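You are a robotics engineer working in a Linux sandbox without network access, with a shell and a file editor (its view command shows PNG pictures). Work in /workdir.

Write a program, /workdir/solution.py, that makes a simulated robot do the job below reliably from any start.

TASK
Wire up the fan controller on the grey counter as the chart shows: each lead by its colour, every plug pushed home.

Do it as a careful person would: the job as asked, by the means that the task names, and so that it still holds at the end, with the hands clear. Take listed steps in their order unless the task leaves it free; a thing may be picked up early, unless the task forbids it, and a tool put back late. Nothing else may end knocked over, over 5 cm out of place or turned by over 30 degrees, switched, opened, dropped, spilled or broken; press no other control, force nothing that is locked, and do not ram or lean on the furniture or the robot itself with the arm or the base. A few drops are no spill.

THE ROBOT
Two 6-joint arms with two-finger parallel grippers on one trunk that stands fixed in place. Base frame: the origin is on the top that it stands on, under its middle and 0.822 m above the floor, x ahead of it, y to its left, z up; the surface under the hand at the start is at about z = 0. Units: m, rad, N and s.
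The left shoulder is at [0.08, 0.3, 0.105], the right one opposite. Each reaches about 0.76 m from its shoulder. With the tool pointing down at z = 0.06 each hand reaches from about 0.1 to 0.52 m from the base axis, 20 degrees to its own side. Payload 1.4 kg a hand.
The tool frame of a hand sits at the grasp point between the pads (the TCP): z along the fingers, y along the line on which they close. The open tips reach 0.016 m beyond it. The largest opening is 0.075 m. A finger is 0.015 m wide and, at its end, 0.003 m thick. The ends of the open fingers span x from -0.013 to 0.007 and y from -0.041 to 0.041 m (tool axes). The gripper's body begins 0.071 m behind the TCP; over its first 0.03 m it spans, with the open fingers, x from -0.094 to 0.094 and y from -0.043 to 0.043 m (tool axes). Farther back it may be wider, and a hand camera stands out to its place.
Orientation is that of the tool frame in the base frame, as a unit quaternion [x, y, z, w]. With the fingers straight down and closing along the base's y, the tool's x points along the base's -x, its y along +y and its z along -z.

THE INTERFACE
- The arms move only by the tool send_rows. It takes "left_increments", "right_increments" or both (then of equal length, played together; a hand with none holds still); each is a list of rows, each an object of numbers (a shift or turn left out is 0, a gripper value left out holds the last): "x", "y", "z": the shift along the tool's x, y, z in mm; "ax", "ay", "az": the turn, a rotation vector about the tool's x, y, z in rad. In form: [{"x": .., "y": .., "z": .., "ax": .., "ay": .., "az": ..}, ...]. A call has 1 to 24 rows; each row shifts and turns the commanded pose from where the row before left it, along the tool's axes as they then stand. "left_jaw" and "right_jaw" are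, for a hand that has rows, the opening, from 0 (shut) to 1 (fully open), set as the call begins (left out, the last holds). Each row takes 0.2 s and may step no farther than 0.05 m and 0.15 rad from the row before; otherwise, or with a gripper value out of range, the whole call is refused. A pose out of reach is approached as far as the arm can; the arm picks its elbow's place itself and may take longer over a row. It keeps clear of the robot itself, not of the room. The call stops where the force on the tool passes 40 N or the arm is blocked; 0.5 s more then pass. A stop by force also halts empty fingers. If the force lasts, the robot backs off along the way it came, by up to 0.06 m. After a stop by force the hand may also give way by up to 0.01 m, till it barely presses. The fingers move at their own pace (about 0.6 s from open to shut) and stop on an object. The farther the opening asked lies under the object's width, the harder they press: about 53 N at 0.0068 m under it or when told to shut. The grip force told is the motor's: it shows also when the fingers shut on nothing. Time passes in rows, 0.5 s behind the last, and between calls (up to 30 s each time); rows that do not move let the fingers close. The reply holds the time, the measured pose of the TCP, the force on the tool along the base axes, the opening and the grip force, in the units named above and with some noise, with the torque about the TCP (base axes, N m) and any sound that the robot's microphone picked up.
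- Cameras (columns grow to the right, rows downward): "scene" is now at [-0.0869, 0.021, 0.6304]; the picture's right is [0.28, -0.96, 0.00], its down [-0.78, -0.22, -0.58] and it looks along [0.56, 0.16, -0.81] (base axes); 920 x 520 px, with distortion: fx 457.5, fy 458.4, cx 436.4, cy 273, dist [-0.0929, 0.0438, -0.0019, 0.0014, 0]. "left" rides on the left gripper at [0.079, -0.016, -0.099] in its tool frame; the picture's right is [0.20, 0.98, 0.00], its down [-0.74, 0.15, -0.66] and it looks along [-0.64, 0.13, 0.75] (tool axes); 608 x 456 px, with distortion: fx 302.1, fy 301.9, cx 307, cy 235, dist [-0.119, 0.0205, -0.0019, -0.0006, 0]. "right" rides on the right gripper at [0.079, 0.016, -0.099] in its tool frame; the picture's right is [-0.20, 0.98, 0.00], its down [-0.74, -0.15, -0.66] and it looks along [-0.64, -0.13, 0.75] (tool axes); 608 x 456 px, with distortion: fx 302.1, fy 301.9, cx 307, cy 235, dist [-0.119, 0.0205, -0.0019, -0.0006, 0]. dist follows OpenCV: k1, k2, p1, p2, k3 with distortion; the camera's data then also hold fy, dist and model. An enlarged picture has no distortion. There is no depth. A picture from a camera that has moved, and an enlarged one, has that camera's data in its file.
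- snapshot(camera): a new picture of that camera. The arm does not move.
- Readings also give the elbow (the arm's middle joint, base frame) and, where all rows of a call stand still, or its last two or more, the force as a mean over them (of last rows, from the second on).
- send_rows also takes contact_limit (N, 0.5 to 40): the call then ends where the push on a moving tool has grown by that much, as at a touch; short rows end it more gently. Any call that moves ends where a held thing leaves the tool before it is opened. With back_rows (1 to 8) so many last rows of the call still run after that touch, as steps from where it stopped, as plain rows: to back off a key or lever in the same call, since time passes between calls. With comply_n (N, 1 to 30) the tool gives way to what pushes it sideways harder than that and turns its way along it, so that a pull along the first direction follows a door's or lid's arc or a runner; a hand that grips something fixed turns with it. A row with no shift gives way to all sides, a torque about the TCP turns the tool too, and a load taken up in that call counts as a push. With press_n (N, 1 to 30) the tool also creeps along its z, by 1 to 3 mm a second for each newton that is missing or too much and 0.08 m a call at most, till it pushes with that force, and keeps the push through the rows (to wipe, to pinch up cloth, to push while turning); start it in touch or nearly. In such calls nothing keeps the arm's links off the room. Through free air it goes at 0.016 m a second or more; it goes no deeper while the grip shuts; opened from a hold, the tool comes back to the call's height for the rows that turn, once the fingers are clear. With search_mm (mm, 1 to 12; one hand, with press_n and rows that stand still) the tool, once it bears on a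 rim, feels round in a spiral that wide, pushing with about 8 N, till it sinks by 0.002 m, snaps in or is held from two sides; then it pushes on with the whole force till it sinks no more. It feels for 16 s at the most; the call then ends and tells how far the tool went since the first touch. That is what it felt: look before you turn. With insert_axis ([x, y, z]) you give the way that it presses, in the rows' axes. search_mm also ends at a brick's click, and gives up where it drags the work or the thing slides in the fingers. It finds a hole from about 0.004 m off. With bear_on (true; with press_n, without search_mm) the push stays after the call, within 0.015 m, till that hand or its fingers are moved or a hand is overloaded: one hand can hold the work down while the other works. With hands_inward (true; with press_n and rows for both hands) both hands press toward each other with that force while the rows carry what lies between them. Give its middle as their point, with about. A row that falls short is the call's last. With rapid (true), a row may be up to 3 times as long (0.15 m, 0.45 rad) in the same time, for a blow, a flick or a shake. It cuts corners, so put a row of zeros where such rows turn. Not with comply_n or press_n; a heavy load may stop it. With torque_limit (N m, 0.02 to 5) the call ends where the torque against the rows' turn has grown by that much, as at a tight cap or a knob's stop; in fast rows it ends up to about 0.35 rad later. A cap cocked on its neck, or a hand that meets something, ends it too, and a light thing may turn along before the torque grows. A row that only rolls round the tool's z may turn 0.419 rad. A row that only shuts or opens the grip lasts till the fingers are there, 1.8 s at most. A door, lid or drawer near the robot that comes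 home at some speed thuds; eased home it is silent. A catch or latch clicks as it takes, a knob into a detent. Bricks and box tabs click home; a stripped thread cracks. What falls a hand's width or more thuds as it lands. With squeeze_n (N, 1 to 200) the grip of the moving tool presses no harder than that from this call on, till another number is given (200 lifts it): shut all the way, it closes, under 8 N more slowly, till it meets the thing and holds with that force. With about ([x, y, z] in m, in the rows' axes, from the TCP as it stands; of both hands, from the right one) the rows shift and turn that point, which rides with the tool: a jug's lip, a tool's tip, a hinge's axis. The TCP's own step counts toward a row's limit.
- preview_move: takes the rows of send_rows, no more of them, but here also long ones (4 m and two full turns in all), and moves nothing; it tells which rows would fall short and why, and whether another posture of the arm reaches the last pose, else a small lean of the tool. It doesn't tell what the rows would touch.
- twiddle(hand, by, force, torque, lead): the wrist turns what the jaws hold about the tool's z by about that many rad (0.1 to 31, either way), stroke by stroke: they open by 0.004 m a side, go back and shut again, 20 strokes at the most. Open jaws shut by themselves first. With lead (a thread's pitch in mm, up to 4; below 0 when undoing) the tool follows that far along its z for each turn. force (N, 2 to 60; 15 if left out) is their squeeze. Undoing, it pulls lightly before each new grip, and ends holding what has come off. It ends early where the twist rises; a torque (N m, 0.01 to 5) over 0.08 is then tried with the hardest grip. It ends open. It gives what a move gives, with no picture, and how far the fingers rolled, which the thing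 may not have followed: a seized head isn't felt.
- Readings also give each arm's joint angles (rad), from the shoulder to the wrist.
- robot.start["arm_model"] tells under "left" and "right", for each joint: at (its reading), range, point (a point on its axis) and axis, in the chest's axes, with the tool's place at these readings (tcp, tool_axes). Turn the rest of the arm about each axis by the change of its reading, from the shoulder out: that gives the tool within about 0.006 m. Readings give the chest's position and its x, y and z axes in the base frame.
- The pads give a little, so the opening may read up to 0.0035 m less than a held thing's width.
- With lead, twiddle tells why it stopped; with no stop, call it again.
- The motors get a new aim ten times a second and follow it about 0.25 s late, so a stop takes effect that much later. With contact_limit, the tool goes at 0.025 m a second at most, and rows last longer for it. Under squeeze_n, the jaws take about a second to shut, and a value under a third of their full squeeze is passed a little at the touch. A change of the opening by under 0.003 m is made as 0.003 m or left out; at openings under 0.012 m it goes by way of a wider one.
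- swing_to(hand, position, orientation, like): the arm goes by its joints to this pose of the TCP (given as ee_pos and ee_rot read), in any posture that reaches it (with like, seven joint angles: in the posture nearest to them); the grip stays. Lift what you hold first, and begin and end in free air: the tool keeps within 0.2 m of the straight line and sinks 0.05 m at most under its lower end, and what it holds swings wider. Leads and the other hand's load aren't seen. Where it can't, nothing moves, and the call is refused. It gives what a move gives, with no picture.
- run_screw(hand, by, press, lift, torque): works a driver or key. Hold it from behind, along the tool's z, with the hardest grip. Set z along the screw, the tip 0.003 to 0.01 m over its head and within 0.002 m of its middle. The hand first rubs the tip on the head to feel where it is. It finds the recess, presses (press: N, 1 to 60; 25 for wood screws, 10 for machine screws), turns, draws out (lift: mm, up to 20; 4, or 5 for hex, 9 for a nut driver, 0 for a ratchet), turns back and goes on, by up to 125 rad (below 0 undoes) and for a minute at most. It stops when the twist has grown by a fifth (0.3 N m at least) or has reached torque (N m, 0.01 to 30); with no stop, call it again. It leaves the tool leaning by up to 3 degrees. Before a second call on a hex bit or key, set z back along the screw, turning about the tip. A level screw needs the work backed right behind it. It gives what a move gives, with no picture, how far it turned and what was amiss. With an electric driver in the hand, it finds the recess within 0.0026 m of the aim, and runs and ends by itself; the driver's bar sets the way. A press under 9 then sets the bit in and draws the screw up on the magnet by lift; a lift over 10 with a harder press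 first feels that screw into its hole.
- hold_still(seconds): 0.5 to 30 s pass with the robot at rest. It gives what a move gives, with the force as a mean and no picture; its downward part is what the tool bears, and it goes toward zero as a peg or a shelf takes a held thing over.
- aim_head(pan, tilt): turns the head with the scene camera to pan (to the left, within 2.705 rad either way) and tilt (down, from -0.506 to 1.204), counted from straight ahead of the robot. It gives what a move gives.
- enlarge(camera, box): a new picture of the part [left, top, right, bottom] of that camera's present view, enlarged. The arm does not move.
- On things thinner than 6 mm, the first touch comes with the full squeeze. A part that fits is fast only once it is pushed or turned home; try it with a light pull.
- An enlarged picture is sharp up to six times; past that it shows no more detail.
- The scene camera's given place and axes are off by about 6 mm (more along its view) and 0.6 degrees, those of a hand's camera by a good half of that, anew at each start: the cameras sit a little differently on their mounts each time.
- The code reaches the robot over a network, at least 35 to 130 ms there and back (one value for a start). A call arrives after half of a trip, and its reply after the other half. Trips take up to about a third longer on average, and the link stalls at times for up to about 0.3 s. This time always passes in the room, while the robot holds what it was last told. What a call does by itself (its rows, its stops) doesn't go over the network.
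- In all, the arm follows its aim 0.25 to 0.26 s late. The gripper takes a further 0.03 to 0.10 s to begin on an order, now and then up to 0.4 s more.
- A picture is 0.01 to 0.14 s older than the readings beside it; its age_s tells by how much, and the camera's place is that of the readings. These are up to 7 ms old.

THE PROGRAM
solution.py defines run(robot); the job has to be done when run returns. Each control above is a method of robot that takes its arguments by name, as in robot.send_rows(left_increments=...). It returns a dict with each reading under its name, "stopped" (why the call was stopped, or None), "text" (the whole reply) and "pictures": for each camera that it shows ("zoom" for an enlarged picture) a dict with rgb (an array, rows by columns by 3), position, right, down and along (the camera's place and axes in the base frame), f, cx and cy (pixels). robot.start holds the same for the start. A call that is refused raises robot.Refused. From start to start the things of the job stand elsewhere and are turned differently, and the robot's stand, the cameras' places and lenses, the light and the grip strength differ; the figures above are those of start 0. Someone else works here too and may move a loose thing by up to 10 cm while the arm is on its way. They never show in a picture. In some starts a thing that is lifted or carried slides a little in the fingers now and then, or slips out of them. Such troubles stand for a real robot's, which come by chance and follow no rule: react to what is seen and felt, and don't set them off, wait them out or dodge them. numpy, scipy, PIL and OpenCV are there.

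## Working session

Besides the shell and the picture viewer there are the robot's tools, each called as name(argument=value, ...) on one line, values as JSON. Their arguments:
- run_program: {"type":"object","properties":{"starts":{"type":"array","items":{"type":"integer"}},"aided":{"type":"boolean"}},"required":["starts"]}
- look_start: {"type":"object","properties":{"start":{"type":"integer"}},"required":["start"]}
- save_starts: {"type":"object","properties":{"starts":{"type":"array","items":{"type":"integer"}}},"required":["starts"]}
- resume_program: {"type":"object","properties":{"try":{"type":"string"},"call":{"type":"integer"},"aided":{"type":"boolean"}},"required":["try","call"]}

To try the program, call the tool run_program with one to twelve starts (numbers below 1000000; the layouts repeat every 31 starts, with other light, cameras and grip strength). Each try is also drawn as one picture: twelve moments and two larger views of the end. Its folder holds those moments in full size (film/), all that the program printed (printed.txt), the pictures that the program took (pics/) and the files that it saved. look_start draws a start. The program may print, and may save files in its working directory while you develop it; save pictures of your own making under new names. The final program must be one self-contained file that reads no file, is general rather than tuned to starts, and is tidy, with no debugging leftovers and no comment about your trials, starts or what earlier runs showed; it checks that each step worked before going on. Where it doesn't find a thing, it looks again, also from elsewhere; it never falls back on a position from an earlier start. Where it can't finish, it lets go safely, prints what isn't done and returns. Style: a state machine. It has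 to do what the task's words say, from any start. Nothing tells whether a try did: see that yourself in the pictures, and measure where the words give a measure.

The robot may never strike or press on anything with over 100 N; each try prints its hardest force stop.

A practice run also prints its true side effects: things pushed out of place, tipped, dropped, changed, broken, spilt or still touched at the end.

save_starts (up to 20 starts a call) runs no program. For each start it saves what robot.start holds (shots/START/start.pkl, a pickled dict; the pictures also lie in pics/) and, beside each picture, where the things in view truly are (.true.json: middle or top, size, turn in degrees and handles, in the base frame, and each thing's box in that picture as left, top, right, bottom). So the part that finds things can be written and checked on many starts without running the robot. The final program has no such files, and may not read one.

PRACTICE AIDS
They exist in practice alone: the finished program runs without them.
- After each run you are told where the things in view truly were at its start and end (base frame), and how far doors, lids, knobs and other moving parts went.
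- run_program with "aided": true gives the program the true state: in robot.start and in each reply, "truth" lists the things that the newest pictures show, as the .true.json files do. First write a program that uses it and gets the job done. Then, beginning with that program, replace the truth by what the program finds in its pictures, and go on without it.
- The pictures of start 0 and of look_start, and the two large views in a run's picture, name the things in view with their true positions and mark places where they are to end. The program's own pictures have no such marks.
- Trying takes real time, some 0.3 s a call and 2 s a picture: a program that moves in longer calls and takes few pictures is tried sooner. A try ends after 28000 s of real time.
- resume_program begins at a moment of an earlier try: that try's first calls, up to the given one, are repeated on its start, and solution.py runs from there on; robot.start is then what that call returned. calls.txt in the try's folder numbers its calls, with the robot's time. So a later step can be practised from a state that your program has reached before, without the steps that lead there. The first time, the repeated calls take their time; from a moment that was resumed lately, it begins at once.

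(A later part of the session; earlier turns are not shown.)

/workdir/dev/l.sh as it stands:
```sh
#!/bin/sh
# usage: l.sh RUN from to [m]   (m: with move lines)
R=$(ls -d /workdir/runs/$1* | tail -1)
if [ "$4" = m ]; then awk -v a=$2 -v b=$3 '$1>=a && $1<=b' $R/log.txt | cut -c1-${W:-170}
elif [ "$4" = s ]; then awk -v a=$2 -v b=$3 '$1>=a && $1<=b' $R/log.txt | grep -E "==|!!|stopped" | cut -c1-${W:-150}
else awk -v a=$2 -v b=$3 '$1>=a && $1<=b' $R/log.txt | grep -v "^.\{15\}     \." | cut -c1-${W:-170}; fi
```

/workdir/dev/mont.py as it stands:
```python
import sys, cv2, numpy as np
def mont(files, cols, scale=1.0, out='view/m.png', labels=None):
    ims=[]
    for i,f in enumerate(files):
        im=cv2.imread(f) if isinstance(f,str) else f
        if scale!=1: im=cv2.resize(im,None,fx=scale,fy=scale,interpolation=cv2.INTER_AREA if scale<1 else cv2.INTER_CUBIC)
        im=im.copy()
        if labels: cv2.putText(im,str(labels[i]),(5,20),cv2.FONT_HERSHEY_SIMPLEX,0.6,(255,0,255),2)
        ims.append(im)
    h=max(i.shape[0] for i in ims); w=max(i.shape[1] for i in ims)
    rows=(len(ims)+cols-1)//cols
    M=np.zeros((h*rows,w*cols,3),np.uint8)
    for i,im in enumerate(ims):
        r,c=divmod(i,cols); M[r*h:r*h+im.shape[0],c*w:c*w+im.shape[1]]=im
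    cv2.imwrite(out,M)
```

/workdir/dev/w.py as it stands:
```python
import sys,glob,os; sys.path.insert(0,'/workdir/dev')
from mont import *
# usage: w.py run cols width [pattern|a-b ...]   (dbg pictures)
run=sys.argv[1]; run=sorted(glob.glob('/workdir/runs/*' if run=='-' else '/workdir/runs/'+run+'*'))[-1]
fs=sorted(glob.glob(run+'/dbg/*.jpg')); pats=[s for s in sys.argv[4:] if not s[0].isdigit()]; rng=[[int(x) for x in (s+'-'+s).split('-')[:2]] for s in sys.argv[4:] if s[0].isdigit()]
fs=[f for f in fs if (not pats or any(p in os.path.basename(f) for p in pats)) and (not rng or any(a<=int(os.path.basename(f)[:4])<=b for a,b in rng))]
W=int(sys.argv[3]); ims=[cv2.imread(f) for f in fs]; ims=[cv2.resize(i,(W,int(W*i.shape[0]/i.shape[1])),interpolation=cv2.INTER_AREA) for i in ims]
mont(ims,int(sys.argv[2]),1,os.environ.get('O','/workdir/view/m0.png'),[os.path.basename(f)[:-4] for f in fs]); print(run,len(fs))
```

run_program(starts=[0])

```text
start 0: the program ran to its end; ended at 1598 s after 1173 calls; force stops 1, the hardest at 40 N; side effects: none; picture: runs/037_start0/film.png
truly, at the start (base frame, m): yellow lead middle [0.345, 0.491, 0.002]; yellow plug middle [0.366, 0.359, 0.006], turned -162.0 degrees; yellow plug middle [0.408, 0.373, 0.006], turned 18.0 degrees; green lead middle [0.235, -0.189, 0.002]; green plug middle [0.204, -0.059, 0.006], turned -176.0 degrees; green plug middle [0.248, -0.056, 0.006], turned 4.0 degrees; white lead middle [0.417, -0.247, 0.002]; white plug middle [0.403, -0.115, 0.006], turned 176.0 degrees; white plug middle [0.447, -0.118, 0.006], turned -4.0 degrees; blue lead middle [0.207, 0.465, 0.002]; blue plug middle [0.186, 0.335, 0.006], turned -180.0 degrees; blue plug middle [0.23, 0.336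, 0.006], turned -180.0 degrees; red lead middle [0.262, 0.169, 0.002]; red plug middle [0.234, 0.041, 0.006], turned 178.0 degrees; red plug middle [0.278, 0.039, 0.006], turned 143.0 degrees; orange lead middle [0.355, -0.226, 0.002]
truly, at the end (base frame, m): yellow lead middle [0.346, 0.49, 0.002]; yellow plug middle [0.367, 0.358, 0.006], turned -163.0 degrees; yellow plug middle [0.408, 0.373, 0.006], turned -150.0 degrees; green lead middle [0.443, 0.304, 0.064]; green plug middle [0.48, 0.418, 0.01], turned -21.0 degrees; green plug middle [0.337, 0.18, 0.052], turned 71.0 degrees; white lead middle [0.308, 0.04, 0.036]; white plug middle [0.2, 0.07, 0.006], turned -59.0 degrees; white plug middle [0.278, 0.001, 0.006], turned -99.0 degrees; blue lead middle [0.435, 0.155, 0.07]; blue plug middle [0.337, 0.081, 0.055], turned -166.0 degrees; blue plug middle [0.519, 0.071, 0.055], turned -94.0 degrees; red lead middle [0.312, 0.028, 0.073]; red plug middle [0.204, 0.036, 0.006], turned -130.0 degrees; red plug middle [0.373, -0.028, 0.015], turned 148.0 degrees; orange lead middle [0.342, -0.208, 0.002]
, battery POWER: the fingers missed the plug
red lead, battery POWER: the fingers missed the plug
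aimed [33. 40.] [ 0.1 -0.1  0. ]
1:1 3:2 5:8 7:8 9:9 11:9 13:12 15:12 17:17 19:16 21:18 23:17 *home battery POWER
aimed [18. 22.] [ 0.1 -0.   0. ]
1:1 3:5 5:4 7:7 9:8 11:12 13:13 15:10 *17:15 *19:19 *home controller FAN
aimed [30. 40.] [ 0.2 -0.1  0. ]
1:-0 3:0 5:4 failed blower FAN
1:1 3:3 5:7 failed blower FAN
1:0 3:-1 5:-1 failed blower FAN
1:1 3:-1 5:5 7:5 9:7 11:7 13:6 15:10 17:8 19:11 21:14 23:9 *25:15 *home blower FAN
aimed [33. 34.] [ 0.1 -0.1  0. ]
1:-0 3:3 5:1 7:1 9:5 11:8 13:6 15:8 17:10 19:14 21:14 23:16 25:14 27:18 29:19 31:21 33:23 35:22 37:24 white lead, controller ALARM: the socket is not seen under the plug
white lead, controller ALARM: the plug is not where it was
aimed [33. 37.] [ 0.1 -0.1  0. ]
white lead, controller ALARM: the plug sits badly in the fingers
white lead, controller ALARM: the arm was stopped on its way
aimed [33. 40.] [ 0.2 -0.3  0. ]
white lead, controller ALARM: the plug is not properly in the fingers
white lead, controller ALARM: no plug lies where a hand can take it
white lead, controller ALARM: the fingers missed the plug
white lead, buzzer ALARM: no plug lies where a hand can take it
white lead, buzzer ALARM: the plug is not where it was
white lead, buzzer ALARM: the plug is not where it was
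white lead, buzzer ALARM: the plug is not where it was
white lead, buzzer ALARM: the plug is not where it was
green lead, controller MEAT: the fingers missed the plug
green lead, controller MEAT: the fingers missed the plug
green lead, controller MEAT: the fingers missed the plug
aimed [42. 34.] [ 0.1 -0.1  0. ]
1:0 3:2 5:0 7:3 9:5 11:5 13:8 15:8 17:8 19:9 21:14 23:9 *25:11 *27:15 *home controller MEAT
aimed [21. 40.] [0.1 0.1 0. ]
1:0 3:6 5:9 failed hub MEAT
1:-1 3:2 5:8 failed hub MEAT
1:0 3:5 5:8 failed hub MEAT
1:0 3:5 5:7 failed hub MEAT
1:0 3:2 5:9 failed hub MEAT
1:-0 3:5 5:4 failed hub MEAT
green lead, hub MEAT: the plug does not go in
aimed [21. 40.] [0.1 0.1 0. ]
1:0 3:0 5:0 7:1 9:1 11:0 13:0 15:1 17:-0 19:1 21:0 23:1 25:7 27:5 29:10 31:14 33:16 35:18 37:20 failed hub MEAT
1:-0 3:0 5:-1 failed hub MEAT
1:0 3:1 5:-1 failed hub MEAT
1:0 3:-1 5:1 failed hub MEAT
1:-0 3:-1 5:-0 failed hub MEAT
1:2 3:2 5:1 green lead, hub MEAT: the socket is not seen under the plug
aimed [21. 22.] [0.2 0.3 0. ]
green lead, hub MEAT: the plug has left the fingers
green lead, hub MEAT: the fingers missed the plug
dev stop
calls 1173 time 1596.9
```

View /workdir/runs/037_start0/film.png

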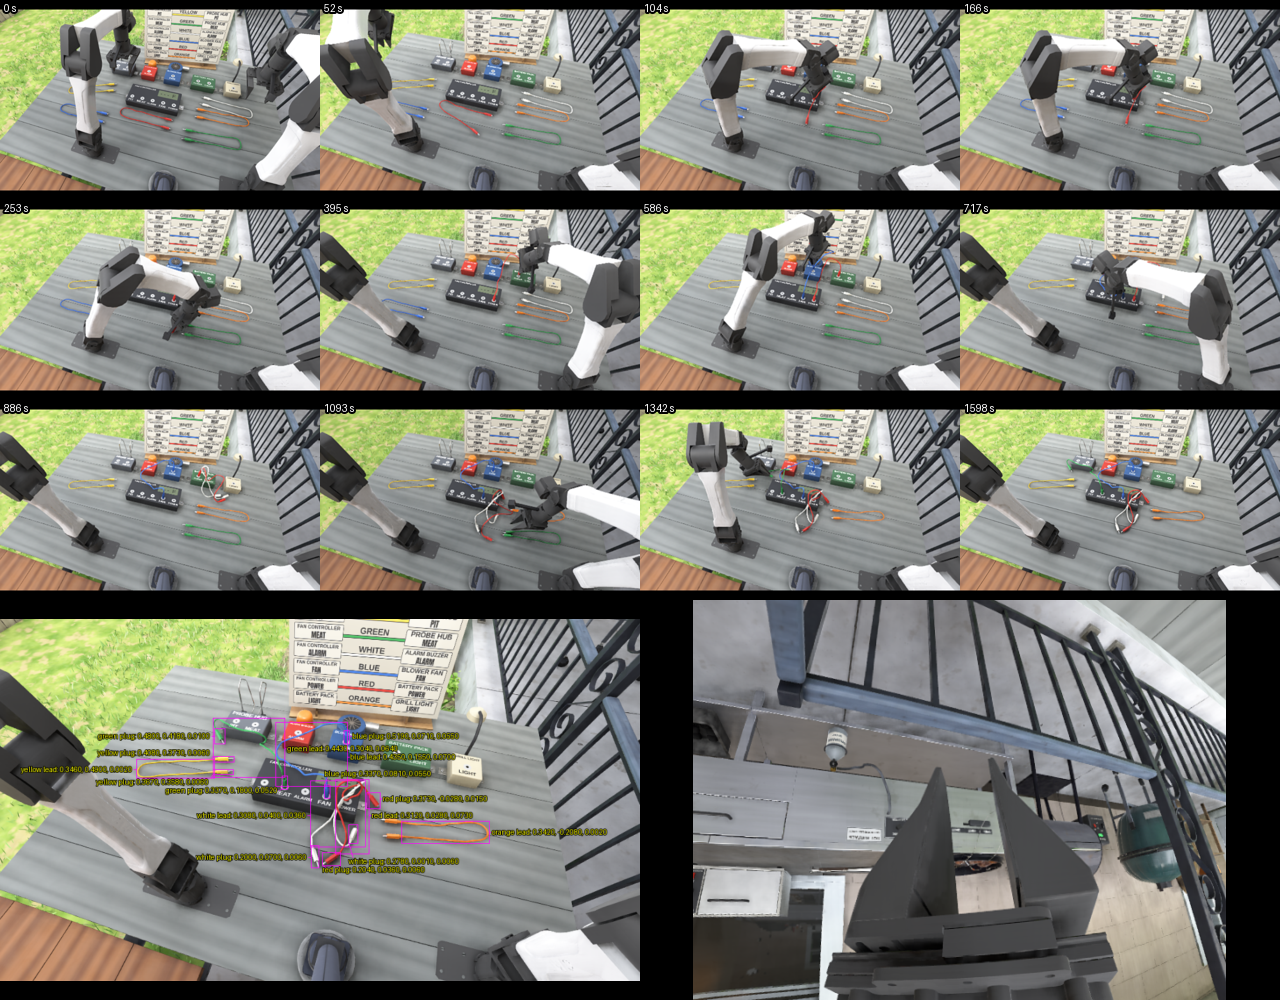

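```bash
cd /workdir; sh dev/l.sh 037 0 9999 | grep -E "== (pick|release|recover|lay)|!!" | cut -c1-140 | sed 's/controller/ctl/' | head -70
```

```text
  20   16   14 == pick red ctl POWER left at [238.  50.   6.] cost 0.90 tilt 0 roll 0 flip 1 (array([175.,  75.,   6.]), -120)
  32   37   22 == lay_down red ctl POWER left
  43   54   34 == pick red ctl POWER left at [185.  84.   6.] cost 0.30 tilt 32 roll 0 flip 0 
 138  184  152 == release red ctl POWER left
 146  194  161 == pick red battery POWER left at [251.  49.   7.] cost 1.03 tilt 0 roll 0 flip 0 (array([225.,  25.,   6.]), 135)
 158  213  169 == lay_down red battery POWER left
 169  228  181 == pick red battery POWER left at [242.  35.   6.] cost 0.86 tilt 0 roll 0 flip 0 (array([200.,   0.,   6.]), 150)
 181  248  189 == lay_down red battery POWER left
 192  263  201 == pick red battery POWER right at [216.  10.   6.] cost 0.35 tilt 23 roll 0 flip 0 
 203  278  207 !! Setback the fingers missed the plug
 203  278  207 == recover red battery POWER right
 210  286  212 == pick red battery POWER right at [218.  10.   6.] cost 0.75 tilt 32 roll -14 flip 0 
 229  309  221 !! Setback the fingers missed the plug
 229  309  221 == recover red battery POWER right
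 236  316  227 == pick red battery POWER left at [218.  10.   6.] cost 1.15 tilt 0 roll 0 flip 0 (array([225.,  25.,   6.]), 135)
 248  336  234 == lay_down red battery POWER left
 259  352  245 == pick red battery POWER right at [239.  37.   6.] cost 1.03 tilt 13 roll -14 flip 0 
 314  427  304 == release red battery POWER right
 322  437  311 == pick blue ctl FAN left at [187. 343.   6.] cost 0.30 tilt 32 roll 0 flip 0 
 366  494  354 == release blue ctl FAN left
 374  506  364 == pick blue blower FAN left at [280. 324.   5.] cost 0.40 tilt 13 roll 0 flip 0 
 479  639  513 == release blue blower FAN left
 487  651  526 == pick white ctl ALARM right at [ 454. -109.    5.] cost 0.38 tilt 32 roll 0 flip 0 
 542  730  614 !! Setback the socket is not seen under the plug
 542  730  614 == recover white ctl ALARM right
 544  735  620 == lay_down white ctl ALARM right
 554  750  638 == pick white ctl ALARM right at [ 431. -103.   -1.] cost 0.93 tilt 0 roll 0 flip 1 (array([ 425., -175.,    6.]), -59
 557  758  641 !! Setback the plug is not where it was
 557  758  641 == recover white ctl ALARM right
 564  766  648 == pick white ctl ALARM right at [ 435. -103.    6.] cost 0.58 tilt -5 roll 0 flip 0 
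 591  803  680 !! Setback the plug sits badly in the fingers
 591  803  680 == recover white ctl ALARM right
 593  808  685 == lay_down white ctl ALARM right
 594  812  690 !! Setback the arm was stopped on its way
 594  812  690 == recover white ctl ALARM right
 601  818  701 == pick white ctl ALARM right at [361. -27.   9.] cost 0.53 tilt 13 roll -14 flip 0 
 628  862  755 !! Setback the plug is not properly in the fingers
 628  862  755 == recover white ctl ALARM right
 630  867  760 == lay_down white ctl ALARM right
 641  885  786 !! Setback no plug lies where a hand can take it
 641  885  786 == recover white ctl ALARM right
 645  885  791 == pick white ctl ALARM right at [ 451. -162.   11.] cost 0.43 tilt 32 roll 14 flip 0 
 656  906  806 !! Setback the fingers missed the plug
 656  906  806 == recover white ctl ALARM right
 664  915  816 !! Setback no plug lies where a hand can take it
 664  915  816 == recover white buzzer ALARM right
 668  915  823 == pick white buzzer ALARM left at [149. 424.   4.] cost 0.86 tilt 29 roll 0 flip 1 (array([150., 425.,   6.]), 135)
 670  925  825 !! Setback the plug is not where it was
 670  925  825 == recover white buzzer ALARM left
 677  932  832 == pick white buzzer ALARM left at [147. 662.   7.] cost 0.95 tilt 0 roll 0 flip 1 (array([150., 575.,   6.]), 135)
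 679  938  835 !! Setback the plug is not where it was
 679  938  835 == recover white buzzer ALARM left
 686  943  843 == pick white buzzer ALARM right at [ 461. -165.    6.] cost 1.29 tilt -14 roll 0 flip 1 (array([275.,   0.,   6.]), 14)
 697  962  853 == lay_down white buzzer ALARM right
 707  976  877 == pick white buzzer ALARM left at [204.  79.   6.] cost 0.40 tilt 13 roll 0 flip 0 
 713  989  883 !! Setback the plug is not where it was
 713  989  883 == recover white buzzer ALARM left
 721  999  891 == pick white buzzer ALARM left at [203.  79.   7.] cost 0.83 tilt 23 roll 14 flip 0 
 724 1009  894 !! Setback the plug is not where it was
 724 1009  894 == recover white buzzer ALARM left
 732 1019  902 == pick green ctl MEAT right at [224. -54.   6.] cost 0.43 tilt 32 roll 0 flip 0 
 746 1037  912 !! Setback the fingers missed the plug
 746 1037  912 == recover green ctl MEAT right
 753 1045  921 == pick green ctl MEAT left at [208. -50.   6.] cost 0.85 tilt 0 roll 0 flip 0 (array([200., -75.,   6.]), 119)
 764 1065  930 !! Setback the fingers missed the plug
 764 1065  930 == recover green ctl MEAT left
 772 1075  938 == pick green ctl MEAT right at [223. -54.   6.] cost 0.87 tilt 23 roll 0 flip 0 
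 782 1090  945 !! Setback the fingers missed the plug
 782 1090  945 == recover green ctl MEAT right
 789 1097  953 == pick green ctl MEAT right at [205. -50.   6.] cost 1.00 tilt 0 roll 0 flip 1 (array([200., -75.,   6.]), 119)
```

```bash
cd /workdir && sh dev/l.sh 037 192 203 m; sh dev/l.sh 037 732 746 m; python dev/w.py 037 6 300 find 192-229 732-800
```

```text
 192  263  201   plugs red [(0.88, [216, 10, 6], 165, 0), (0.6, [406, 34, 45], -9, 0), (0.55, [412, -62, 8], -14, 28)]
 192  263  201 == pick red battery POWER right at [216.  10.   6.] cost 0.35 tilt 23 roll 0 flip 0 
 193  270  202      . send_ r 24 {'right_jaw': 0.32} p [314.5 -61.5  83. ] F [-1.6 -1.1 -0.3] w 24.1 
 194  271  203      . send_ r 4 {'right_jaw': 0.32} p [259.   -3.7  73. ] F [ 0.  -1.   0.1] w 24.1 
 195  271  204   seen (0.93, [208, -2, 9], 165, 0) rise 1 moved [ -8.  -11.7   2.8]
 196  272  204      . send_ r 2  p [219.7  -6.2  69.5] F [1.3 1.4 0.2] w 24.1 
 197  273  204      . send_ r 3  p [220.1  -4.   44. ] F [-0.2  0.1  0.7] w 24.1 
 198  273  205   seen (1.01, [208, -2, 9], 165, 0) rise 2 moved [0.1 0.2 0.1]
 199  274  205      . send_ r 1  p [223.1  -2.7  41.3] F [-1.3 -1.   0. ] w 24.1 
 200  275  205      . send_ r 2  p [218.8  -5.9  31.7] F [-0.3 -1.5  0.2] w 24.1 
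 201  276  205      . send_ r 11 {'contact_limit': 3.0} p [218.1  -6.   30.4] F [-0.8 -2.   0.1] w 24.0 ['stopped in row 3 (right hand): the force on the tool changed by 
 202  276  206   seen (0.82, [209, -1, 22], 166, 0) rise 0 moved [ 0.9  1.2 -0.3]
 203  278  207      . send_ r 4 {'squeeze_n': 200, 'right_jaw': 0.0} p [216.8  -5.2  32.7] F [ 0.4 -0.7  1.8] w 0.0 
 203  278  207 !! Setback the fingers missed the plug
 203  278  207 == recover red battery POWER right
 732 1019  902   plugs green [(0.88, [208, -51, 6], 94, 0), (0.85, [224, -54, 6], 108, 0)]
 732 1019  902 == pick green controller MEAT right at [224. -54.   6.] cost 0.43 tilt 32 roll 0 flip 0 
 733 1026  904      . send_ r 23 {'right_jaw': 0.32} p [ 230.5 -110.4   66.3] F [ 0.6 -0.3 -0.1] w 24.0 ['stops so far: 1, the hardest at 40 N']
 734 1026  905   seen (0.92, [217, -61, 9], 108, 0) rise 0 moved [-0.5  4.1  0.8]
 735 1027  905      . send_ r 2  p [220.6 -74.4  66.1] F [-0.1  0.9  1.2] w 24.0 ['stops so far: 1, the hardest at 40 N']
 736 1029  906      . send_ r 3  p [222.6 -72.9  40.4] F [ 1.2 -0.4 -0.8] w 24.0 ['stops so far: 1, the hardest at 40 N']
 737 1029  906   seen (0.99, [217, -62, 7], 109, 0) rise 0 moved [ 0.4 -1.3 -2. ]
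 738 1030  907      . send_ r 1  p [223.9 -73.9  39.9] F [-1.   0.8 -0.6] w 24.0 ['stops so far: 1, the hardest at 40 N']
 739 1031  907      . send_ r 2  p [219.8 -75.2  30.4] F [ 0.1 -1.2  2.9] w 24.0 ['stops so far: 1, the hardest at 40 N']
 740 1032  908      . send_ r 11 {'contact_limit': 3.0} p [218.9 -74.1  30.7] F [ 0.7  0.2 -0.3] w 24.0 ['stops so far: 1, the hardest at 40 N', 'stopped in row 3 (right 
 741 1032  909   seen (0.8, [220, -64, 23], 108, 0) rise 0 moved [ 2.3 -1.3 -0.6]
 742 1033  909      . send_ r 1  p [222.  -73.7  42. ] F [-0.2  0.3 -0.9] w 24.0 ['stops so far: 1, the hardest at 40 N']
 743 1034  910      . send_ r 1  p [223.3 -76.3  42.4] F [0.2 0.1 0. ] w 24.0 ['stops so far: 1, the hardest at 40 N']
 744 1036  911      . send_ r 10 {'contact_limit': 3.0} p [222.1 -76.9  29.6] F [-0.8  0.3 -0.3] w 24.0 ['stops so far: 1, the hardest at 40 N', 'stopped in row 7 (right 
 745 1036  911   seen (0.77, [220, -64, 24], 108, 0) rise 0 moved [ 0.7 -0.7  0.8]
 746 1037  912      . send_ r 4 {'squeeze_n': 200, 'right_jaw': 0.0} p [222.9 -75.4  31.4] F [-0.4  0.5  2. ] w 0.0 ['stops so far: 1, the hardest at 40 N']
 746 1037  912 !! Setback the fingers missed the plug
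 746 1037  912 == recover green controller MEAT right
/workdir/runs/037_start0 21
```

View /workdir/view/m0.png

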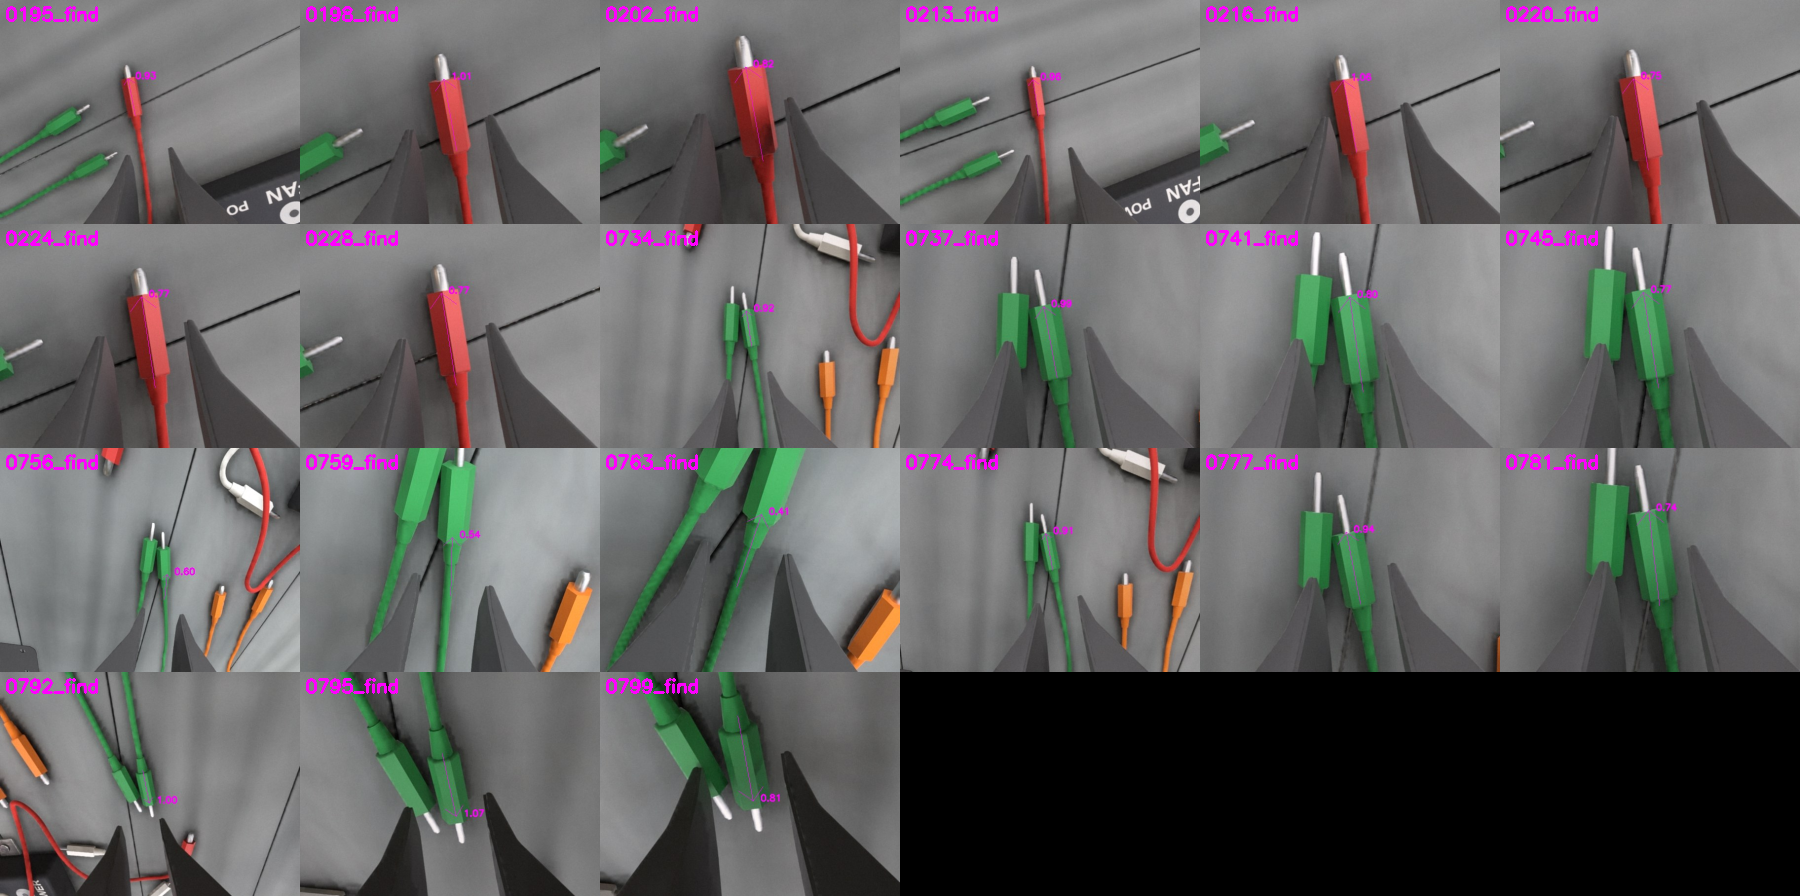

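```bash
cd /workdir && sh dev/l.sh 037 56 138 | cut -c1-4,15-150; head -c 700 runs/037_start0/printed.txt; python dev/w.py 037 8 225 held 56-138
```

```text
  56   held 1.07 [19.8 -2.4  0.1] [ 59.1   0.3 -13. ]
  56 == stand red controller POWER left
  68   held 0.96 [22.  -4.4 -0.6] [ 20.2   0.7 -28.8]
  68 == stand red controller POWER left
  68 == carry red controller POWER left
  71   held 0.82 [22.  -4.4 -0.6] [ 21.1   0.8 -28.2]
  71   held 0.85 [21.9 -5.7 -0.5] [ 24.8   0.4 -29. ]
  71   ring 0.75 moved [ 0.7  1.2 -2.4] to_hole [  2.4  -3.  -21.3] F [ 0.5 -1.5  0.6] n [1.2 4.6] plug [-0.5 -5.9]
  71 == aim red controller POWER left
  73   held 0.78 [22.  -4.4 -0.6] [ 21.1   0.8 -28.2]
  73   held 0.84 [21.4 -5.6 -0.4] [ 26.    0.3 -28.3]
  73   ring 0.62 moved [-0.6 -1.7  2. ] to_hole [-2.3 -0.5 -2.4] F [-0.1  0.9  0.3] n [ 1.  -1.1] plug [-1.1  0.9]
  75   held 0.77 [22.  -4.4 -0.6] [ 21.1   0.8 -28.2]
  75   held 0.82 [21.2 -5.6 -0.4] [ 26.7   0.2 -28.6]
  75   ring 0.63 moved [-0.3 -0.4 -0.5] to_hole [-0.1 -1.3 -4.3] F [0.3 0.5 0.5] n [-0.3  0.2] plug [-0.9  0.9]
  77   held 0.76 [22.  -4.4 -0.6] [ 21.1   0.8 -28.2]
  77   held 0.83 [20.7 -5.7 -0.5] [ 28.6   0.3 -28.8]
  77   ring 0.65 moved [ 0.1 -0.1  0.3] to_hole [ 0.5  0.7 -3.6] F [ 0.8  0.7 -0.2] n [ 0.  -0.1] plug [-1.   0.9]
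  77 == push red controller POWER left
  81   held 0.86 [21.1 -4.7 -0.6] [ 22.7   1.  -28.4]
  81   held 0.86 [21.4 -5.5 -0.4] [ 23.8   0.8 -28.4]
  81   ring 0.56 moved [ 4.7 -5.5 -6.6] to_hole [ 5.2 -3.8 -4. ] F [-0.9  1.2  5.4] n [-2.1 -3.1] plug [2.  2.6]
  83   held 0.78 [21.1 -4.7 -0.6] [ 22.7   1.  -28.4]
  83   held 0.78 [21.1 -4.7 -0.6] [ 22.7   1.  -28.4]
  83   ring 0.66 moved [-6.4  3.4  7.3] to_hole [-1.6  1.2 -4. ] F [ 0.3 -0.4 -1.4] n [-0.2  0.1] plug [-0.  -0.5]
  83 == aim red controller POWER left
  85   held 0.84 [21.1 -4.7 -0.6] [ 22.7   1.  -28.4]
  85   held 0.88 [21.5 -5.6 -0.5] [ 24.2   0.7 -28.8]
  85   ring 0.67 moved [ 1.4 -2.9 -3.5] to_hole [ 4.7 -2.7 -9.3] F [-0.8  1.4 -0.1] n [-1.6 -1. ] plug [1.7 0.7]
  87   held 0.79 [21.1 -4.7 -0.6] [ 22.7   1.  -28.4]
  87   held 0.79 [21.1 -4.7 -0.6] [ 22.7   1.  -28.4]
  87   ring 0.65 moved [-1.3  3.1  3.2] to_hole [-1.7  1.8 -0.1] F [-1.1  0.3 -0.4] n [1.9 1.2] plug [-1.4 -0.9]
  89   held 0.77 [21.1 -4.7 -0.6] [ 22.7   1.  -28.4]
  89   held 0.83 [20.8 -6.  -0.4] [ 27.6   0.3 -28.3]
  89   ring 0.70 moved [-0.4  0.3  0.4] to_hole [-0.5  0.4 -3.5] F [ 0.9 -0.4  0.9] n [0.  0.5] plug [-1.6 -1.5]
  89 == push red controller POWER left
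  93   held 0.83 [21.1 -4.7 -0.6] [ 22.7   1.  -28.4]
  93   held 0.83 [21.1 -4.7 -0.6] [ 22.7   1.  -28.4]
  93   ring 0.59 moved [ 2.7 -3.  -4. ] to_hole [ 1.9 -1.3 -0.7] F [-1.5  2.1  5. ] n [-1.2 -2.8] plug [-0.5  1. ]
  95   held 0.76 [21.1 -4.7 -0.6] [ 22.7   1.  -28.4]
  95   held 0.81 [21.7 -6.2 -0.3] [ 24.7   0.6 -28.5]
  95   ring 0.66 moved [-1.9 -0.5  2.6] to_hole [-1.2  1.6 -5.9] F [-0.2  0.  -0.8] n [-1.2 -1.1] plug [-0.9 -0.4]
  95 == aim red controller POWER left
  97   held 0.78 [21.1 -4.7 -0.6] [ 22.7   1.  -28.4]
  97   held 0.78 [21.1 -4.7 -0.6] [ 22.7   1.  -28.4]
  97   ring 0.69 moved [-2.5  0.   0.8] to_hole [ 0.3 -0.9 -5.4] F [ 0.3 -0.1  1.1] n [-0.2 -0.5] plug [0.2 0.4]
  99   held 0.78 [21.1 -4.7 -0.6] [ 22.7   1.  -28.4]
  99   held 0.83 [21.4 -5.8 -0.4] [ 25.    0.6 -28.5]
  99   ring 0.69 moved [ 0.5 -0.3 -0.4] to_hole [ 0.5 -0.8 -4.4] F [-0.2  0.7  1. ] n [-0.4 -0.3] plug [0.7 0.5]
 101   held 0.78 [21.1 -4.7 -0.6] [ 22.7   1.  -28.4]
 101   held 0.83 [21.5 -5.9 -0.4] [ 25.    0.7 -28.5]
 101   ring 0.70 moved [ 0.1 -0.5 -0. ] to_hole [ 0.2  0.3 -4.3] F [-0.1 -0.3  1.3] n [-0.1 -0.2] plug [1.  0.9]
 101 == push red controller POWER left
 105   held 0.86 [21.3 -5.5 -0.5] [ 22.6   1.2 -27.9]
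 105   held 0.87 [20.9 -6.4 -0.4] [ 26.4   0.9 -28. ]
 105   ring 0.55 moved [ 2.6 -4.7 -3.8] to_hole [ 3.4 -2.5 -1.1] F [-0.2  1.   9.6] n [-0.6 -3.8] plug [1.3 4.3]
 107   held 0.81 [21.3 -5.5 -0.5] [ 22.6   1.2 -27.9]
 107   held 0.81 [21.3 -5.5 -0.5] [ 22.6   1.2 -27.9]
 107   ring 0.67 moved [-3.6  2.2  5.4] to_hole [-1.7  1.3 -2.6] F [ 2.  -1.6  0.1] n [0.1 0.5] plug [0.6 0.2]
 107 == aim red controller POWER left
 109   held 0.77 [21.3 -5.5 -0.5] [ 22.6   1.2 -27.9]
 109   held 0.83 [21.5 -6.7 -0.4] [ 25.6   0.7 -28.4]
 109   ring 0.68 moved [-1.5  2.8  1.9] to_hole [-2.4  1.5 -4. ] F [ 0.1 -0.8  0.5] n [1.8 1.6] plug [-1.1 -0.9]
 111   held 0.80 [21.3 -5.5 -0.5] [ 22.6   1.2 -27.9]
 111   held 0.80 [21.3 -5.5 -0.5] [ 22.6   1.2 -27.9]
 111   ring 0.66 moved [ 1.8 -3.  -2.8] to_hole [ 3.8 -2.  -6.5] F [1.6 0.2 0. ] n [-2.  -1.6] plug [0.9 0.7]
 113   held 0.80 [21.3 -5.5 -0.5] [ 22.6   1.2 -27.9]
 113   held 0.80 [21.3 -5.5 -0.5] [ 22.6   1.2 -27.9]
 113   ring 0.71 moved [0.2 2.5 0.9] to_hole [-0.5  1.3 -3.1] F [-1.2  0.6  0.4] n [0.8 1.1] plug [ 0.2 -0.3]
 115   held 0.78 [21.3 -5.5 -0.5] [ 22.6   1.2 -27.9]
 115   held 0.83 [21.8 -6.5 -0.3] [ 24.    0.7 -28.4]
 115   ring 0.70 moved [ 0.5 -1.9 -1.6] to_hole [ 0.7 -0.4 -6.8] F [-0.9  0.3  0.9] n [-1.  -0.9] plug [1.1 0.7]
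 115 == push red controller POWER left
 119   held 0.90 [21.9 -6.4 -0.4] [ 21.7   1.3 -27.5]
 119   held 0.90 [22.1 -6.6 -0.4] [ 21.5   1.4 -27.5]
 119   ring 0.57 moved [ 1.6 -0.7 -2.3] to_hole [ 1.6 -1.2  1.7] F [-0.2  0.1  8.6] n [-0.2 -1.8] plug [0.5 2.7]
 121   held 0.79 [21.9 -6.4 -0.4] [ 21.7   1.3 -27.5]
 121   held 0.79 [21.9 -6.4 -0.4] [ 21.7   1.3 -27.5]
 121   ring 0.66 moved [-2.5  0.   4.6] to_hole [-2.9  2.1 -4.2] F [ 1.2 -0.5  0.2] n [ 0.8 -0.2] plug [-0.6  1.4]
 121 == aim red controller POWER left
 123   held 0.80 [21.9 -6.4 -0.4] [ 21.7   1.3 -27.5]
 123   held 0.80 [21.9 -6.4 -0.4] [ 21.7   1.3 -27.5]
 123   ring 0.64 moved [-0.1 -0.2 -0.6] to_hole [ 1.4 -1.7 -5.5] F [-0.8  0.2 -0.6] n [0.9 0.6] plug [-0.4  0.3]
 125   held 0.79 [21.9 -6.4 -0.4] [ 21.7   1.3 -27.5]
 125   held 0.79 [21.9 -6.4 -0.4] [ 21.7   1.3 -27.5]
 125   ring 0.70 moved [ 0.4 -0.7 -0.3] to_hole [ 0.1  0.  -4.9] F [ 1.3 -0.2  0.8] n [-0.1 -0.6] plug [-0.5  1.2]
 125 == push red controller POWER left
 129   held 0.85 [22.1 -6.9 -0.3] [ 20.5   1.2 -27.5]
 129   held 0.86 [24.  -7.2 -0.2] [ 16.2   1.5 -26.7]
 129   ring 0.56 moved [ 0.5 -0.6 -1.8] to_hole [ 0.5 -0.5  1.9] F [ 0.4 -0.4  7.2] n [-0.4 -0.6] plug [-0.7  2.2]
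 138   held 0.85 [22.1 -6.9 -0.3] [ 20.5   1.2 -27.5]
 138   held 0.93 [23.9 -9.7  0.2] [ 22.    0.7 -26.8]
 138   ring 0.67 moved [0.  0.5 1.4] to_hole [-0.3  0.   9.2] F [-2.4  0.9 -0.7] n [0.  0.1] plug [-1.1  1.5]
 138 == release red controller POWER left
aimed [18. 25.] [-0.  -0.1  0. ]
1:1 3:1 5:6 failed controller POWER
1:-0 3:2 5:4 failed controller POWER
1:1 3:4 5:8 failed controller POWER
1:3 3:6 5:8 failed controller POWER
1:1 3:3 5:6 7:6 9:10 11:13 13:15 15:13 *17:13 *19:18 *home controller POWER
red lead, battery POWER: the fingers missed the plug
red lead, battery POWER: the fingers missed the plug
aimed [33. 40.] [ 0.1 -0.1  0. ]
1:1 3:2 5:8 7:8 9:9 11:9 13:12 15:12 17:17 19:16 21:18 23:17 *home battery POWER
aimed [18. 22.] [ 0.1 -0.   0. ]
1:1 3:5 5:4 7:7 9:8 11:12 13:13 15:10 *17:15 *19:19 *home controller FAN
aimed [30. 40.] [ 0.2 -0.1  0. ]
1:-0 3:0 5:4 failed blower FAN
1:1 3:3 5:7 failed blower FAN
1:0 3:-1 5:-1 failed blowe/workdir/runs/037_start0 28
```

View /workdir/view/m0.png

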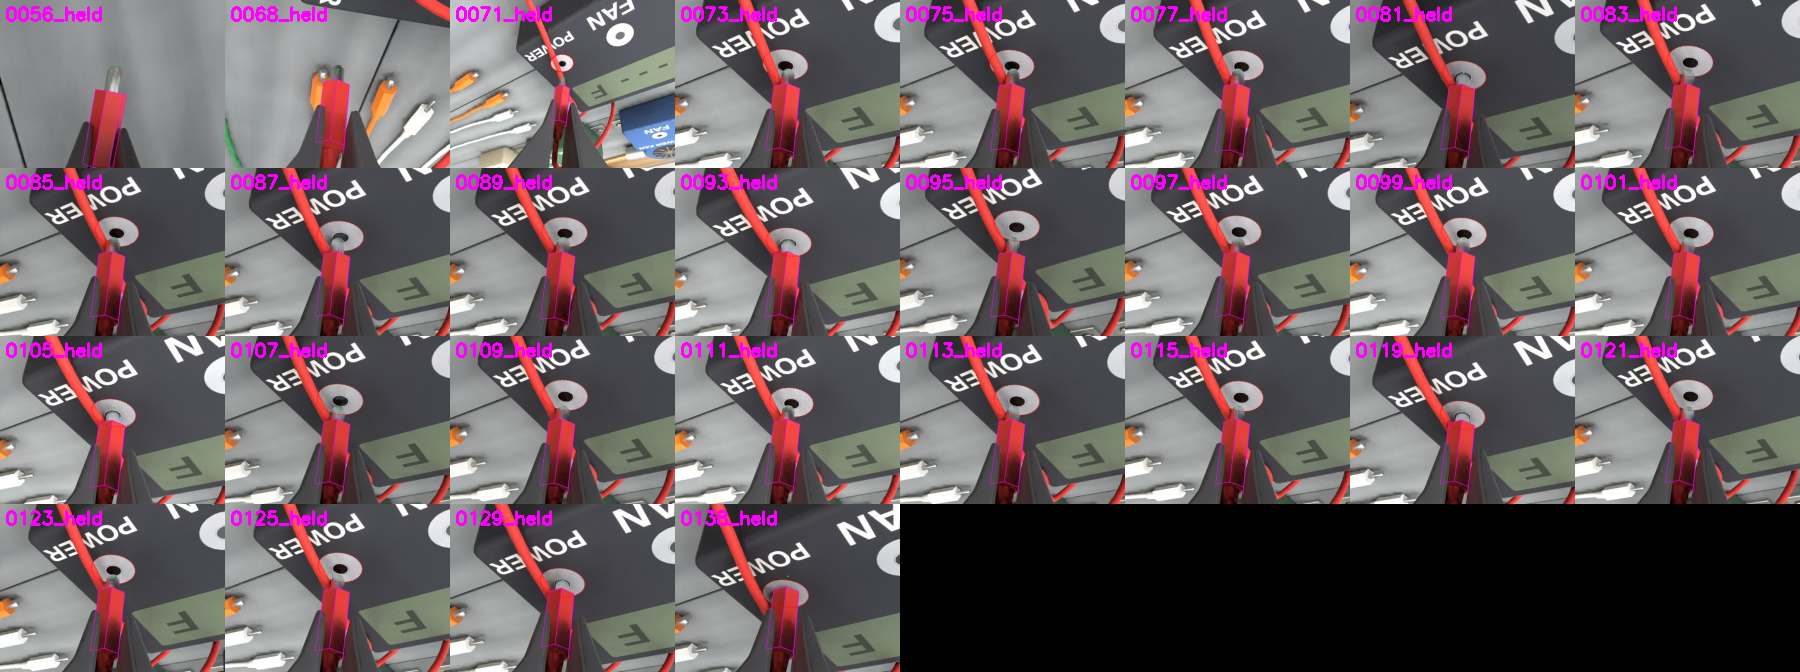

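```bash
cd /workdir && sh dev/l.sh 037 385 542 | grep -v "held" | cut -c1-4,15-130 | sed 's/moved \[[^]]*\]//'; python dev/w.py 037 9 200 held 385-542
```

```text
 386 == stand blue blower FAN left
 398 == stand blue blower FAN left
 398 == carry blue blower FAN left
 401   ring 0.92  to_hole [-12.8  -6.  -11.1] F [ 1.2 -0.2  0.4] n [-0.1  3.8] plug [-16.5   4.3]
 401 == aim blue blower FAN left
 403   ring 0.93  to_hole [-4.3 -0.4 -6.3] F [ 1.3 -1.   0.7] n [ 0.7 -0.2] plug [ 0.2 -0.1]
 405   ring 0.69  to_hole [ 4.  -2.1  0.1] F [ 2.6 -0.7 -0.4] n [-0.9  0.3] plug [ 1.8 -0.8]
 407   ring 0.86  to_hole [ 0.4 -0.3 -5.1] F [ 3.  -0.5  0.1] n [ 0.5 -0.3] plug [ 2.3 -0.9]
 409   ring 0.83  to_hole [ 0.5  0.1 -2.8] F [ 2.1 -0.6  0.2] n [-0.2  0.2] plug [ 0.1 -0.1]
 409 == push blue blower FAN left
 413   ring 0.69  to_hole [ 1.5 -0.6  1.8] F [ 1.8 -0.7  4. ] n [ 0.6 -0. ] plug [-0.3 -0.3]
 415   ring 0.92  to_hole [ -4.8   2.6 -11. ] F [-0.1  0.4 -0.6] n [ 0.3 -0.1] plug [-1.4  0.3]
 415 == aim blue blower FAN left
 417   ring 0.69  to_hole [ 5.1 -2.2  1. ] F [ 2.2 -1.4  0.1] n [0.1 0. ] plug [ 0.  -0.4]
 419   ring 0.92  to_hole [-3.5  1.8 -9. ] F [-0.1  0.4  0.1] n [ 0.3 -0. ] plug [-1.3 -0.1]
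 421   ring 0.71  to_hole [ 2.8 -1.4  1.1] F [ 2.3 -1.4  0.7] n [-0.1 -0.1] plug [-0.1 -0.6]
 423   ring 0.92  to_hole [-2.1  1.1 -7.5] F [ 2.3 -0.2 -0.1] n [-0.  -0.1] plug [-0.9 -0.1]
 425   ring 0.72  to_hole [ 1.6 -0.8  0.5] F [ 1.9 -1.6  0.5] n [ 0.2 -0. ] plug [-0.6 -0.5]
 427   ring 0.85  to_hole [-0.8  0.4 -5.8] F [ 1.1 -0.4 -1. ] n [-0.1  0.1] plug [-0.8 -0.4]
 427 == push blue blower FAN left
 431   ring 0.71  to_hole [ 1.9 -1.2  1.7] F [ 1.4 -0.5  5.7] n [0.2 0.1] plug [-0.5 -0.6]
 433   ring 0.92  to_hole [ -3.1   1.2 -12.2] F [-2.6  1.1 -1. ] n [-0.1  0. ] plug [-1.3 -0.1]
 433 == aim blue blower FAN left
 435   ring 0.68  to_hole [ 4.7 -2.8  1. ] F [ 0.2  0.2 -0.7] n [-0.4  0.2] plug [ 0.1 -0.8]
 437   ring 0.92  to_hole [-3.3  1.1 -5.9] F [ 0.8 -0.7 -0.6] n [ 0.4 -0.3] plug [-1.  -0.3]
 439   ring 0.73  to_hole [ 2.5 -1.  -0.8] F [ 2.  -1.3 -0.3] n [-0.6  0. ] plug [ 0.2 -0.8]
 441   ring 0.93  to_hole [ -4.9   2.7 -10.8] F [-1.8  1.2 -0.7] n [0.8 0.1] plug [-1.6 -0.1]
 443   ring 0.62  to_hole [ 6.5 -3.   1.8] F [ 2.  -0.3  2.5] n [-0.4 -0.2] plug [ 0.2 -0.5]
 445   ring 0.91  to_hole [-3.2  1.7 -6.2] F [ 1.7 -1.2  1.2] n [0.3 0.3] plug [-0.8 -0.7]
 447   ring 0.77  to_hole [ 0.8 -0.3 -0.8] F [ 2.9 -0.3  0.6] n [ 0.2 -0.1] plug [-0.5 -0.8]
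 447 == push blue blower FAN left
 451   ring 0.76  to_hole [ 2.  -1.  -1.9] F [-1.2  0.3 -0.6] n [-0.4  0. ] plug [-0.3 -0.8]
 453   ring 0.92  to_hole [-2.7  1.2 -8.4] F [-2.6  1.3 -0.7] n [-0.1  0. ] plug [-1.4 -0.3]
 453 == aim blue blower FAN left
 455   ring 0.83  to_hole [-0.1 -1.8 -3.1] F [ 0.2 -1.6  0. ] n [-0.  0.] plug [-0.1 -0.3]
 457   ring 0.70  to_hole [ 3.  -2.9  1. ] F [ 1.5 -0.8  0. ] n [-0.1  0. ] plug [ 1.  -0.7]
 459   ring 0.92  to_hole [-3.3  2.  -9.8] F [0.  0.5 0.8] n [-0.   0.1] plug [ 0.2 -0.2]
 461   ring 0.69  to_hole [ 3.3 -0.9  1.4] F [ 3.5 -0.2  0.1] n [-0.2  0.1] plug [ 1.3 -0.7]
 463   ring 0.87  to_hole [ 0.2  0.7 -5.1] F [-1.1  0.4 -0.6] n [ 0.3 -0.2] plug [ 0.9 -0.5]
 463 == push blue blower FAN left
 467   ring 0.72  to_hole [-1.1  0.2  3.1] F [ 2.2 -1.4  4.4] n [-0.3  0.2] plug [-0.1 -0.8]
 479   ring 0.69  to_hole [-1.3  0.1 11. ] F [-2.6  1.3 -9.3] n [-0.2  0.2] plug [ 0. -1.]
 479 == release blue blower FAN left
 482 == survey blue blower FAN left
 487   plugs white [(0.9, [454, -109, 5], 82, 0), (0.89, [408, -106, 7], 85, 0), (0.62, [148, 663, 7], 76, 0)]
 487 == pick white controller ALARM right at [ 454. -109.    5.] cost 0.38 tilt 32 roll 0 flip 0 
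 489   seen (0.78, [447, -117, 8], 86, 0) rise 0 
 492   seen (0.91, [447, -117, 6], 86, 0) rise 0 
 496   seen (0.63, [450, -118, 11], 86, 0) rise 7 
 499 == stand white controller ALARM right
 513 == stand white controller ALARM right
 513 == carry white controller ALARM right
 516   ring 0.93  to_hole [-23.4   2.3 -20.3] F [1.3 0.7 0.5] n [1.5 0. ] plug [-3.   0.8]
 516 == aim white controller ALARM right
 518   ring 0.90  to_hole [-2.1 -0.3 -5.3] F [-0.2  0.5  1.1] n [-0.   0.2] plug [-0.6 -0.5]
 520   ring 0.89  to_hole [-0.2 -0.1 -6.2] F [ 0.5 -0.3  0.9] n [ 0. -0.] plug [-0.6 -0.7]
 520 == push white controller ALARM right
 524   ring 0.65  to_hole [-0.4 -0.1  4.3] F [-0.2 -1.9  2.1] n [0.2 0.2] plug [-0.5 -0.9]
 542   ring 0.30  to_hole [-17.2   0.6  11.5] F [-1.1  1.   5. ] n [ 3.4 11.6] plug [ -3.  -11.
 542 !! Setback the socket is not seen under the plug
 542 == recover white controller ALARM right
/workdir/runs/037_start0 40
```

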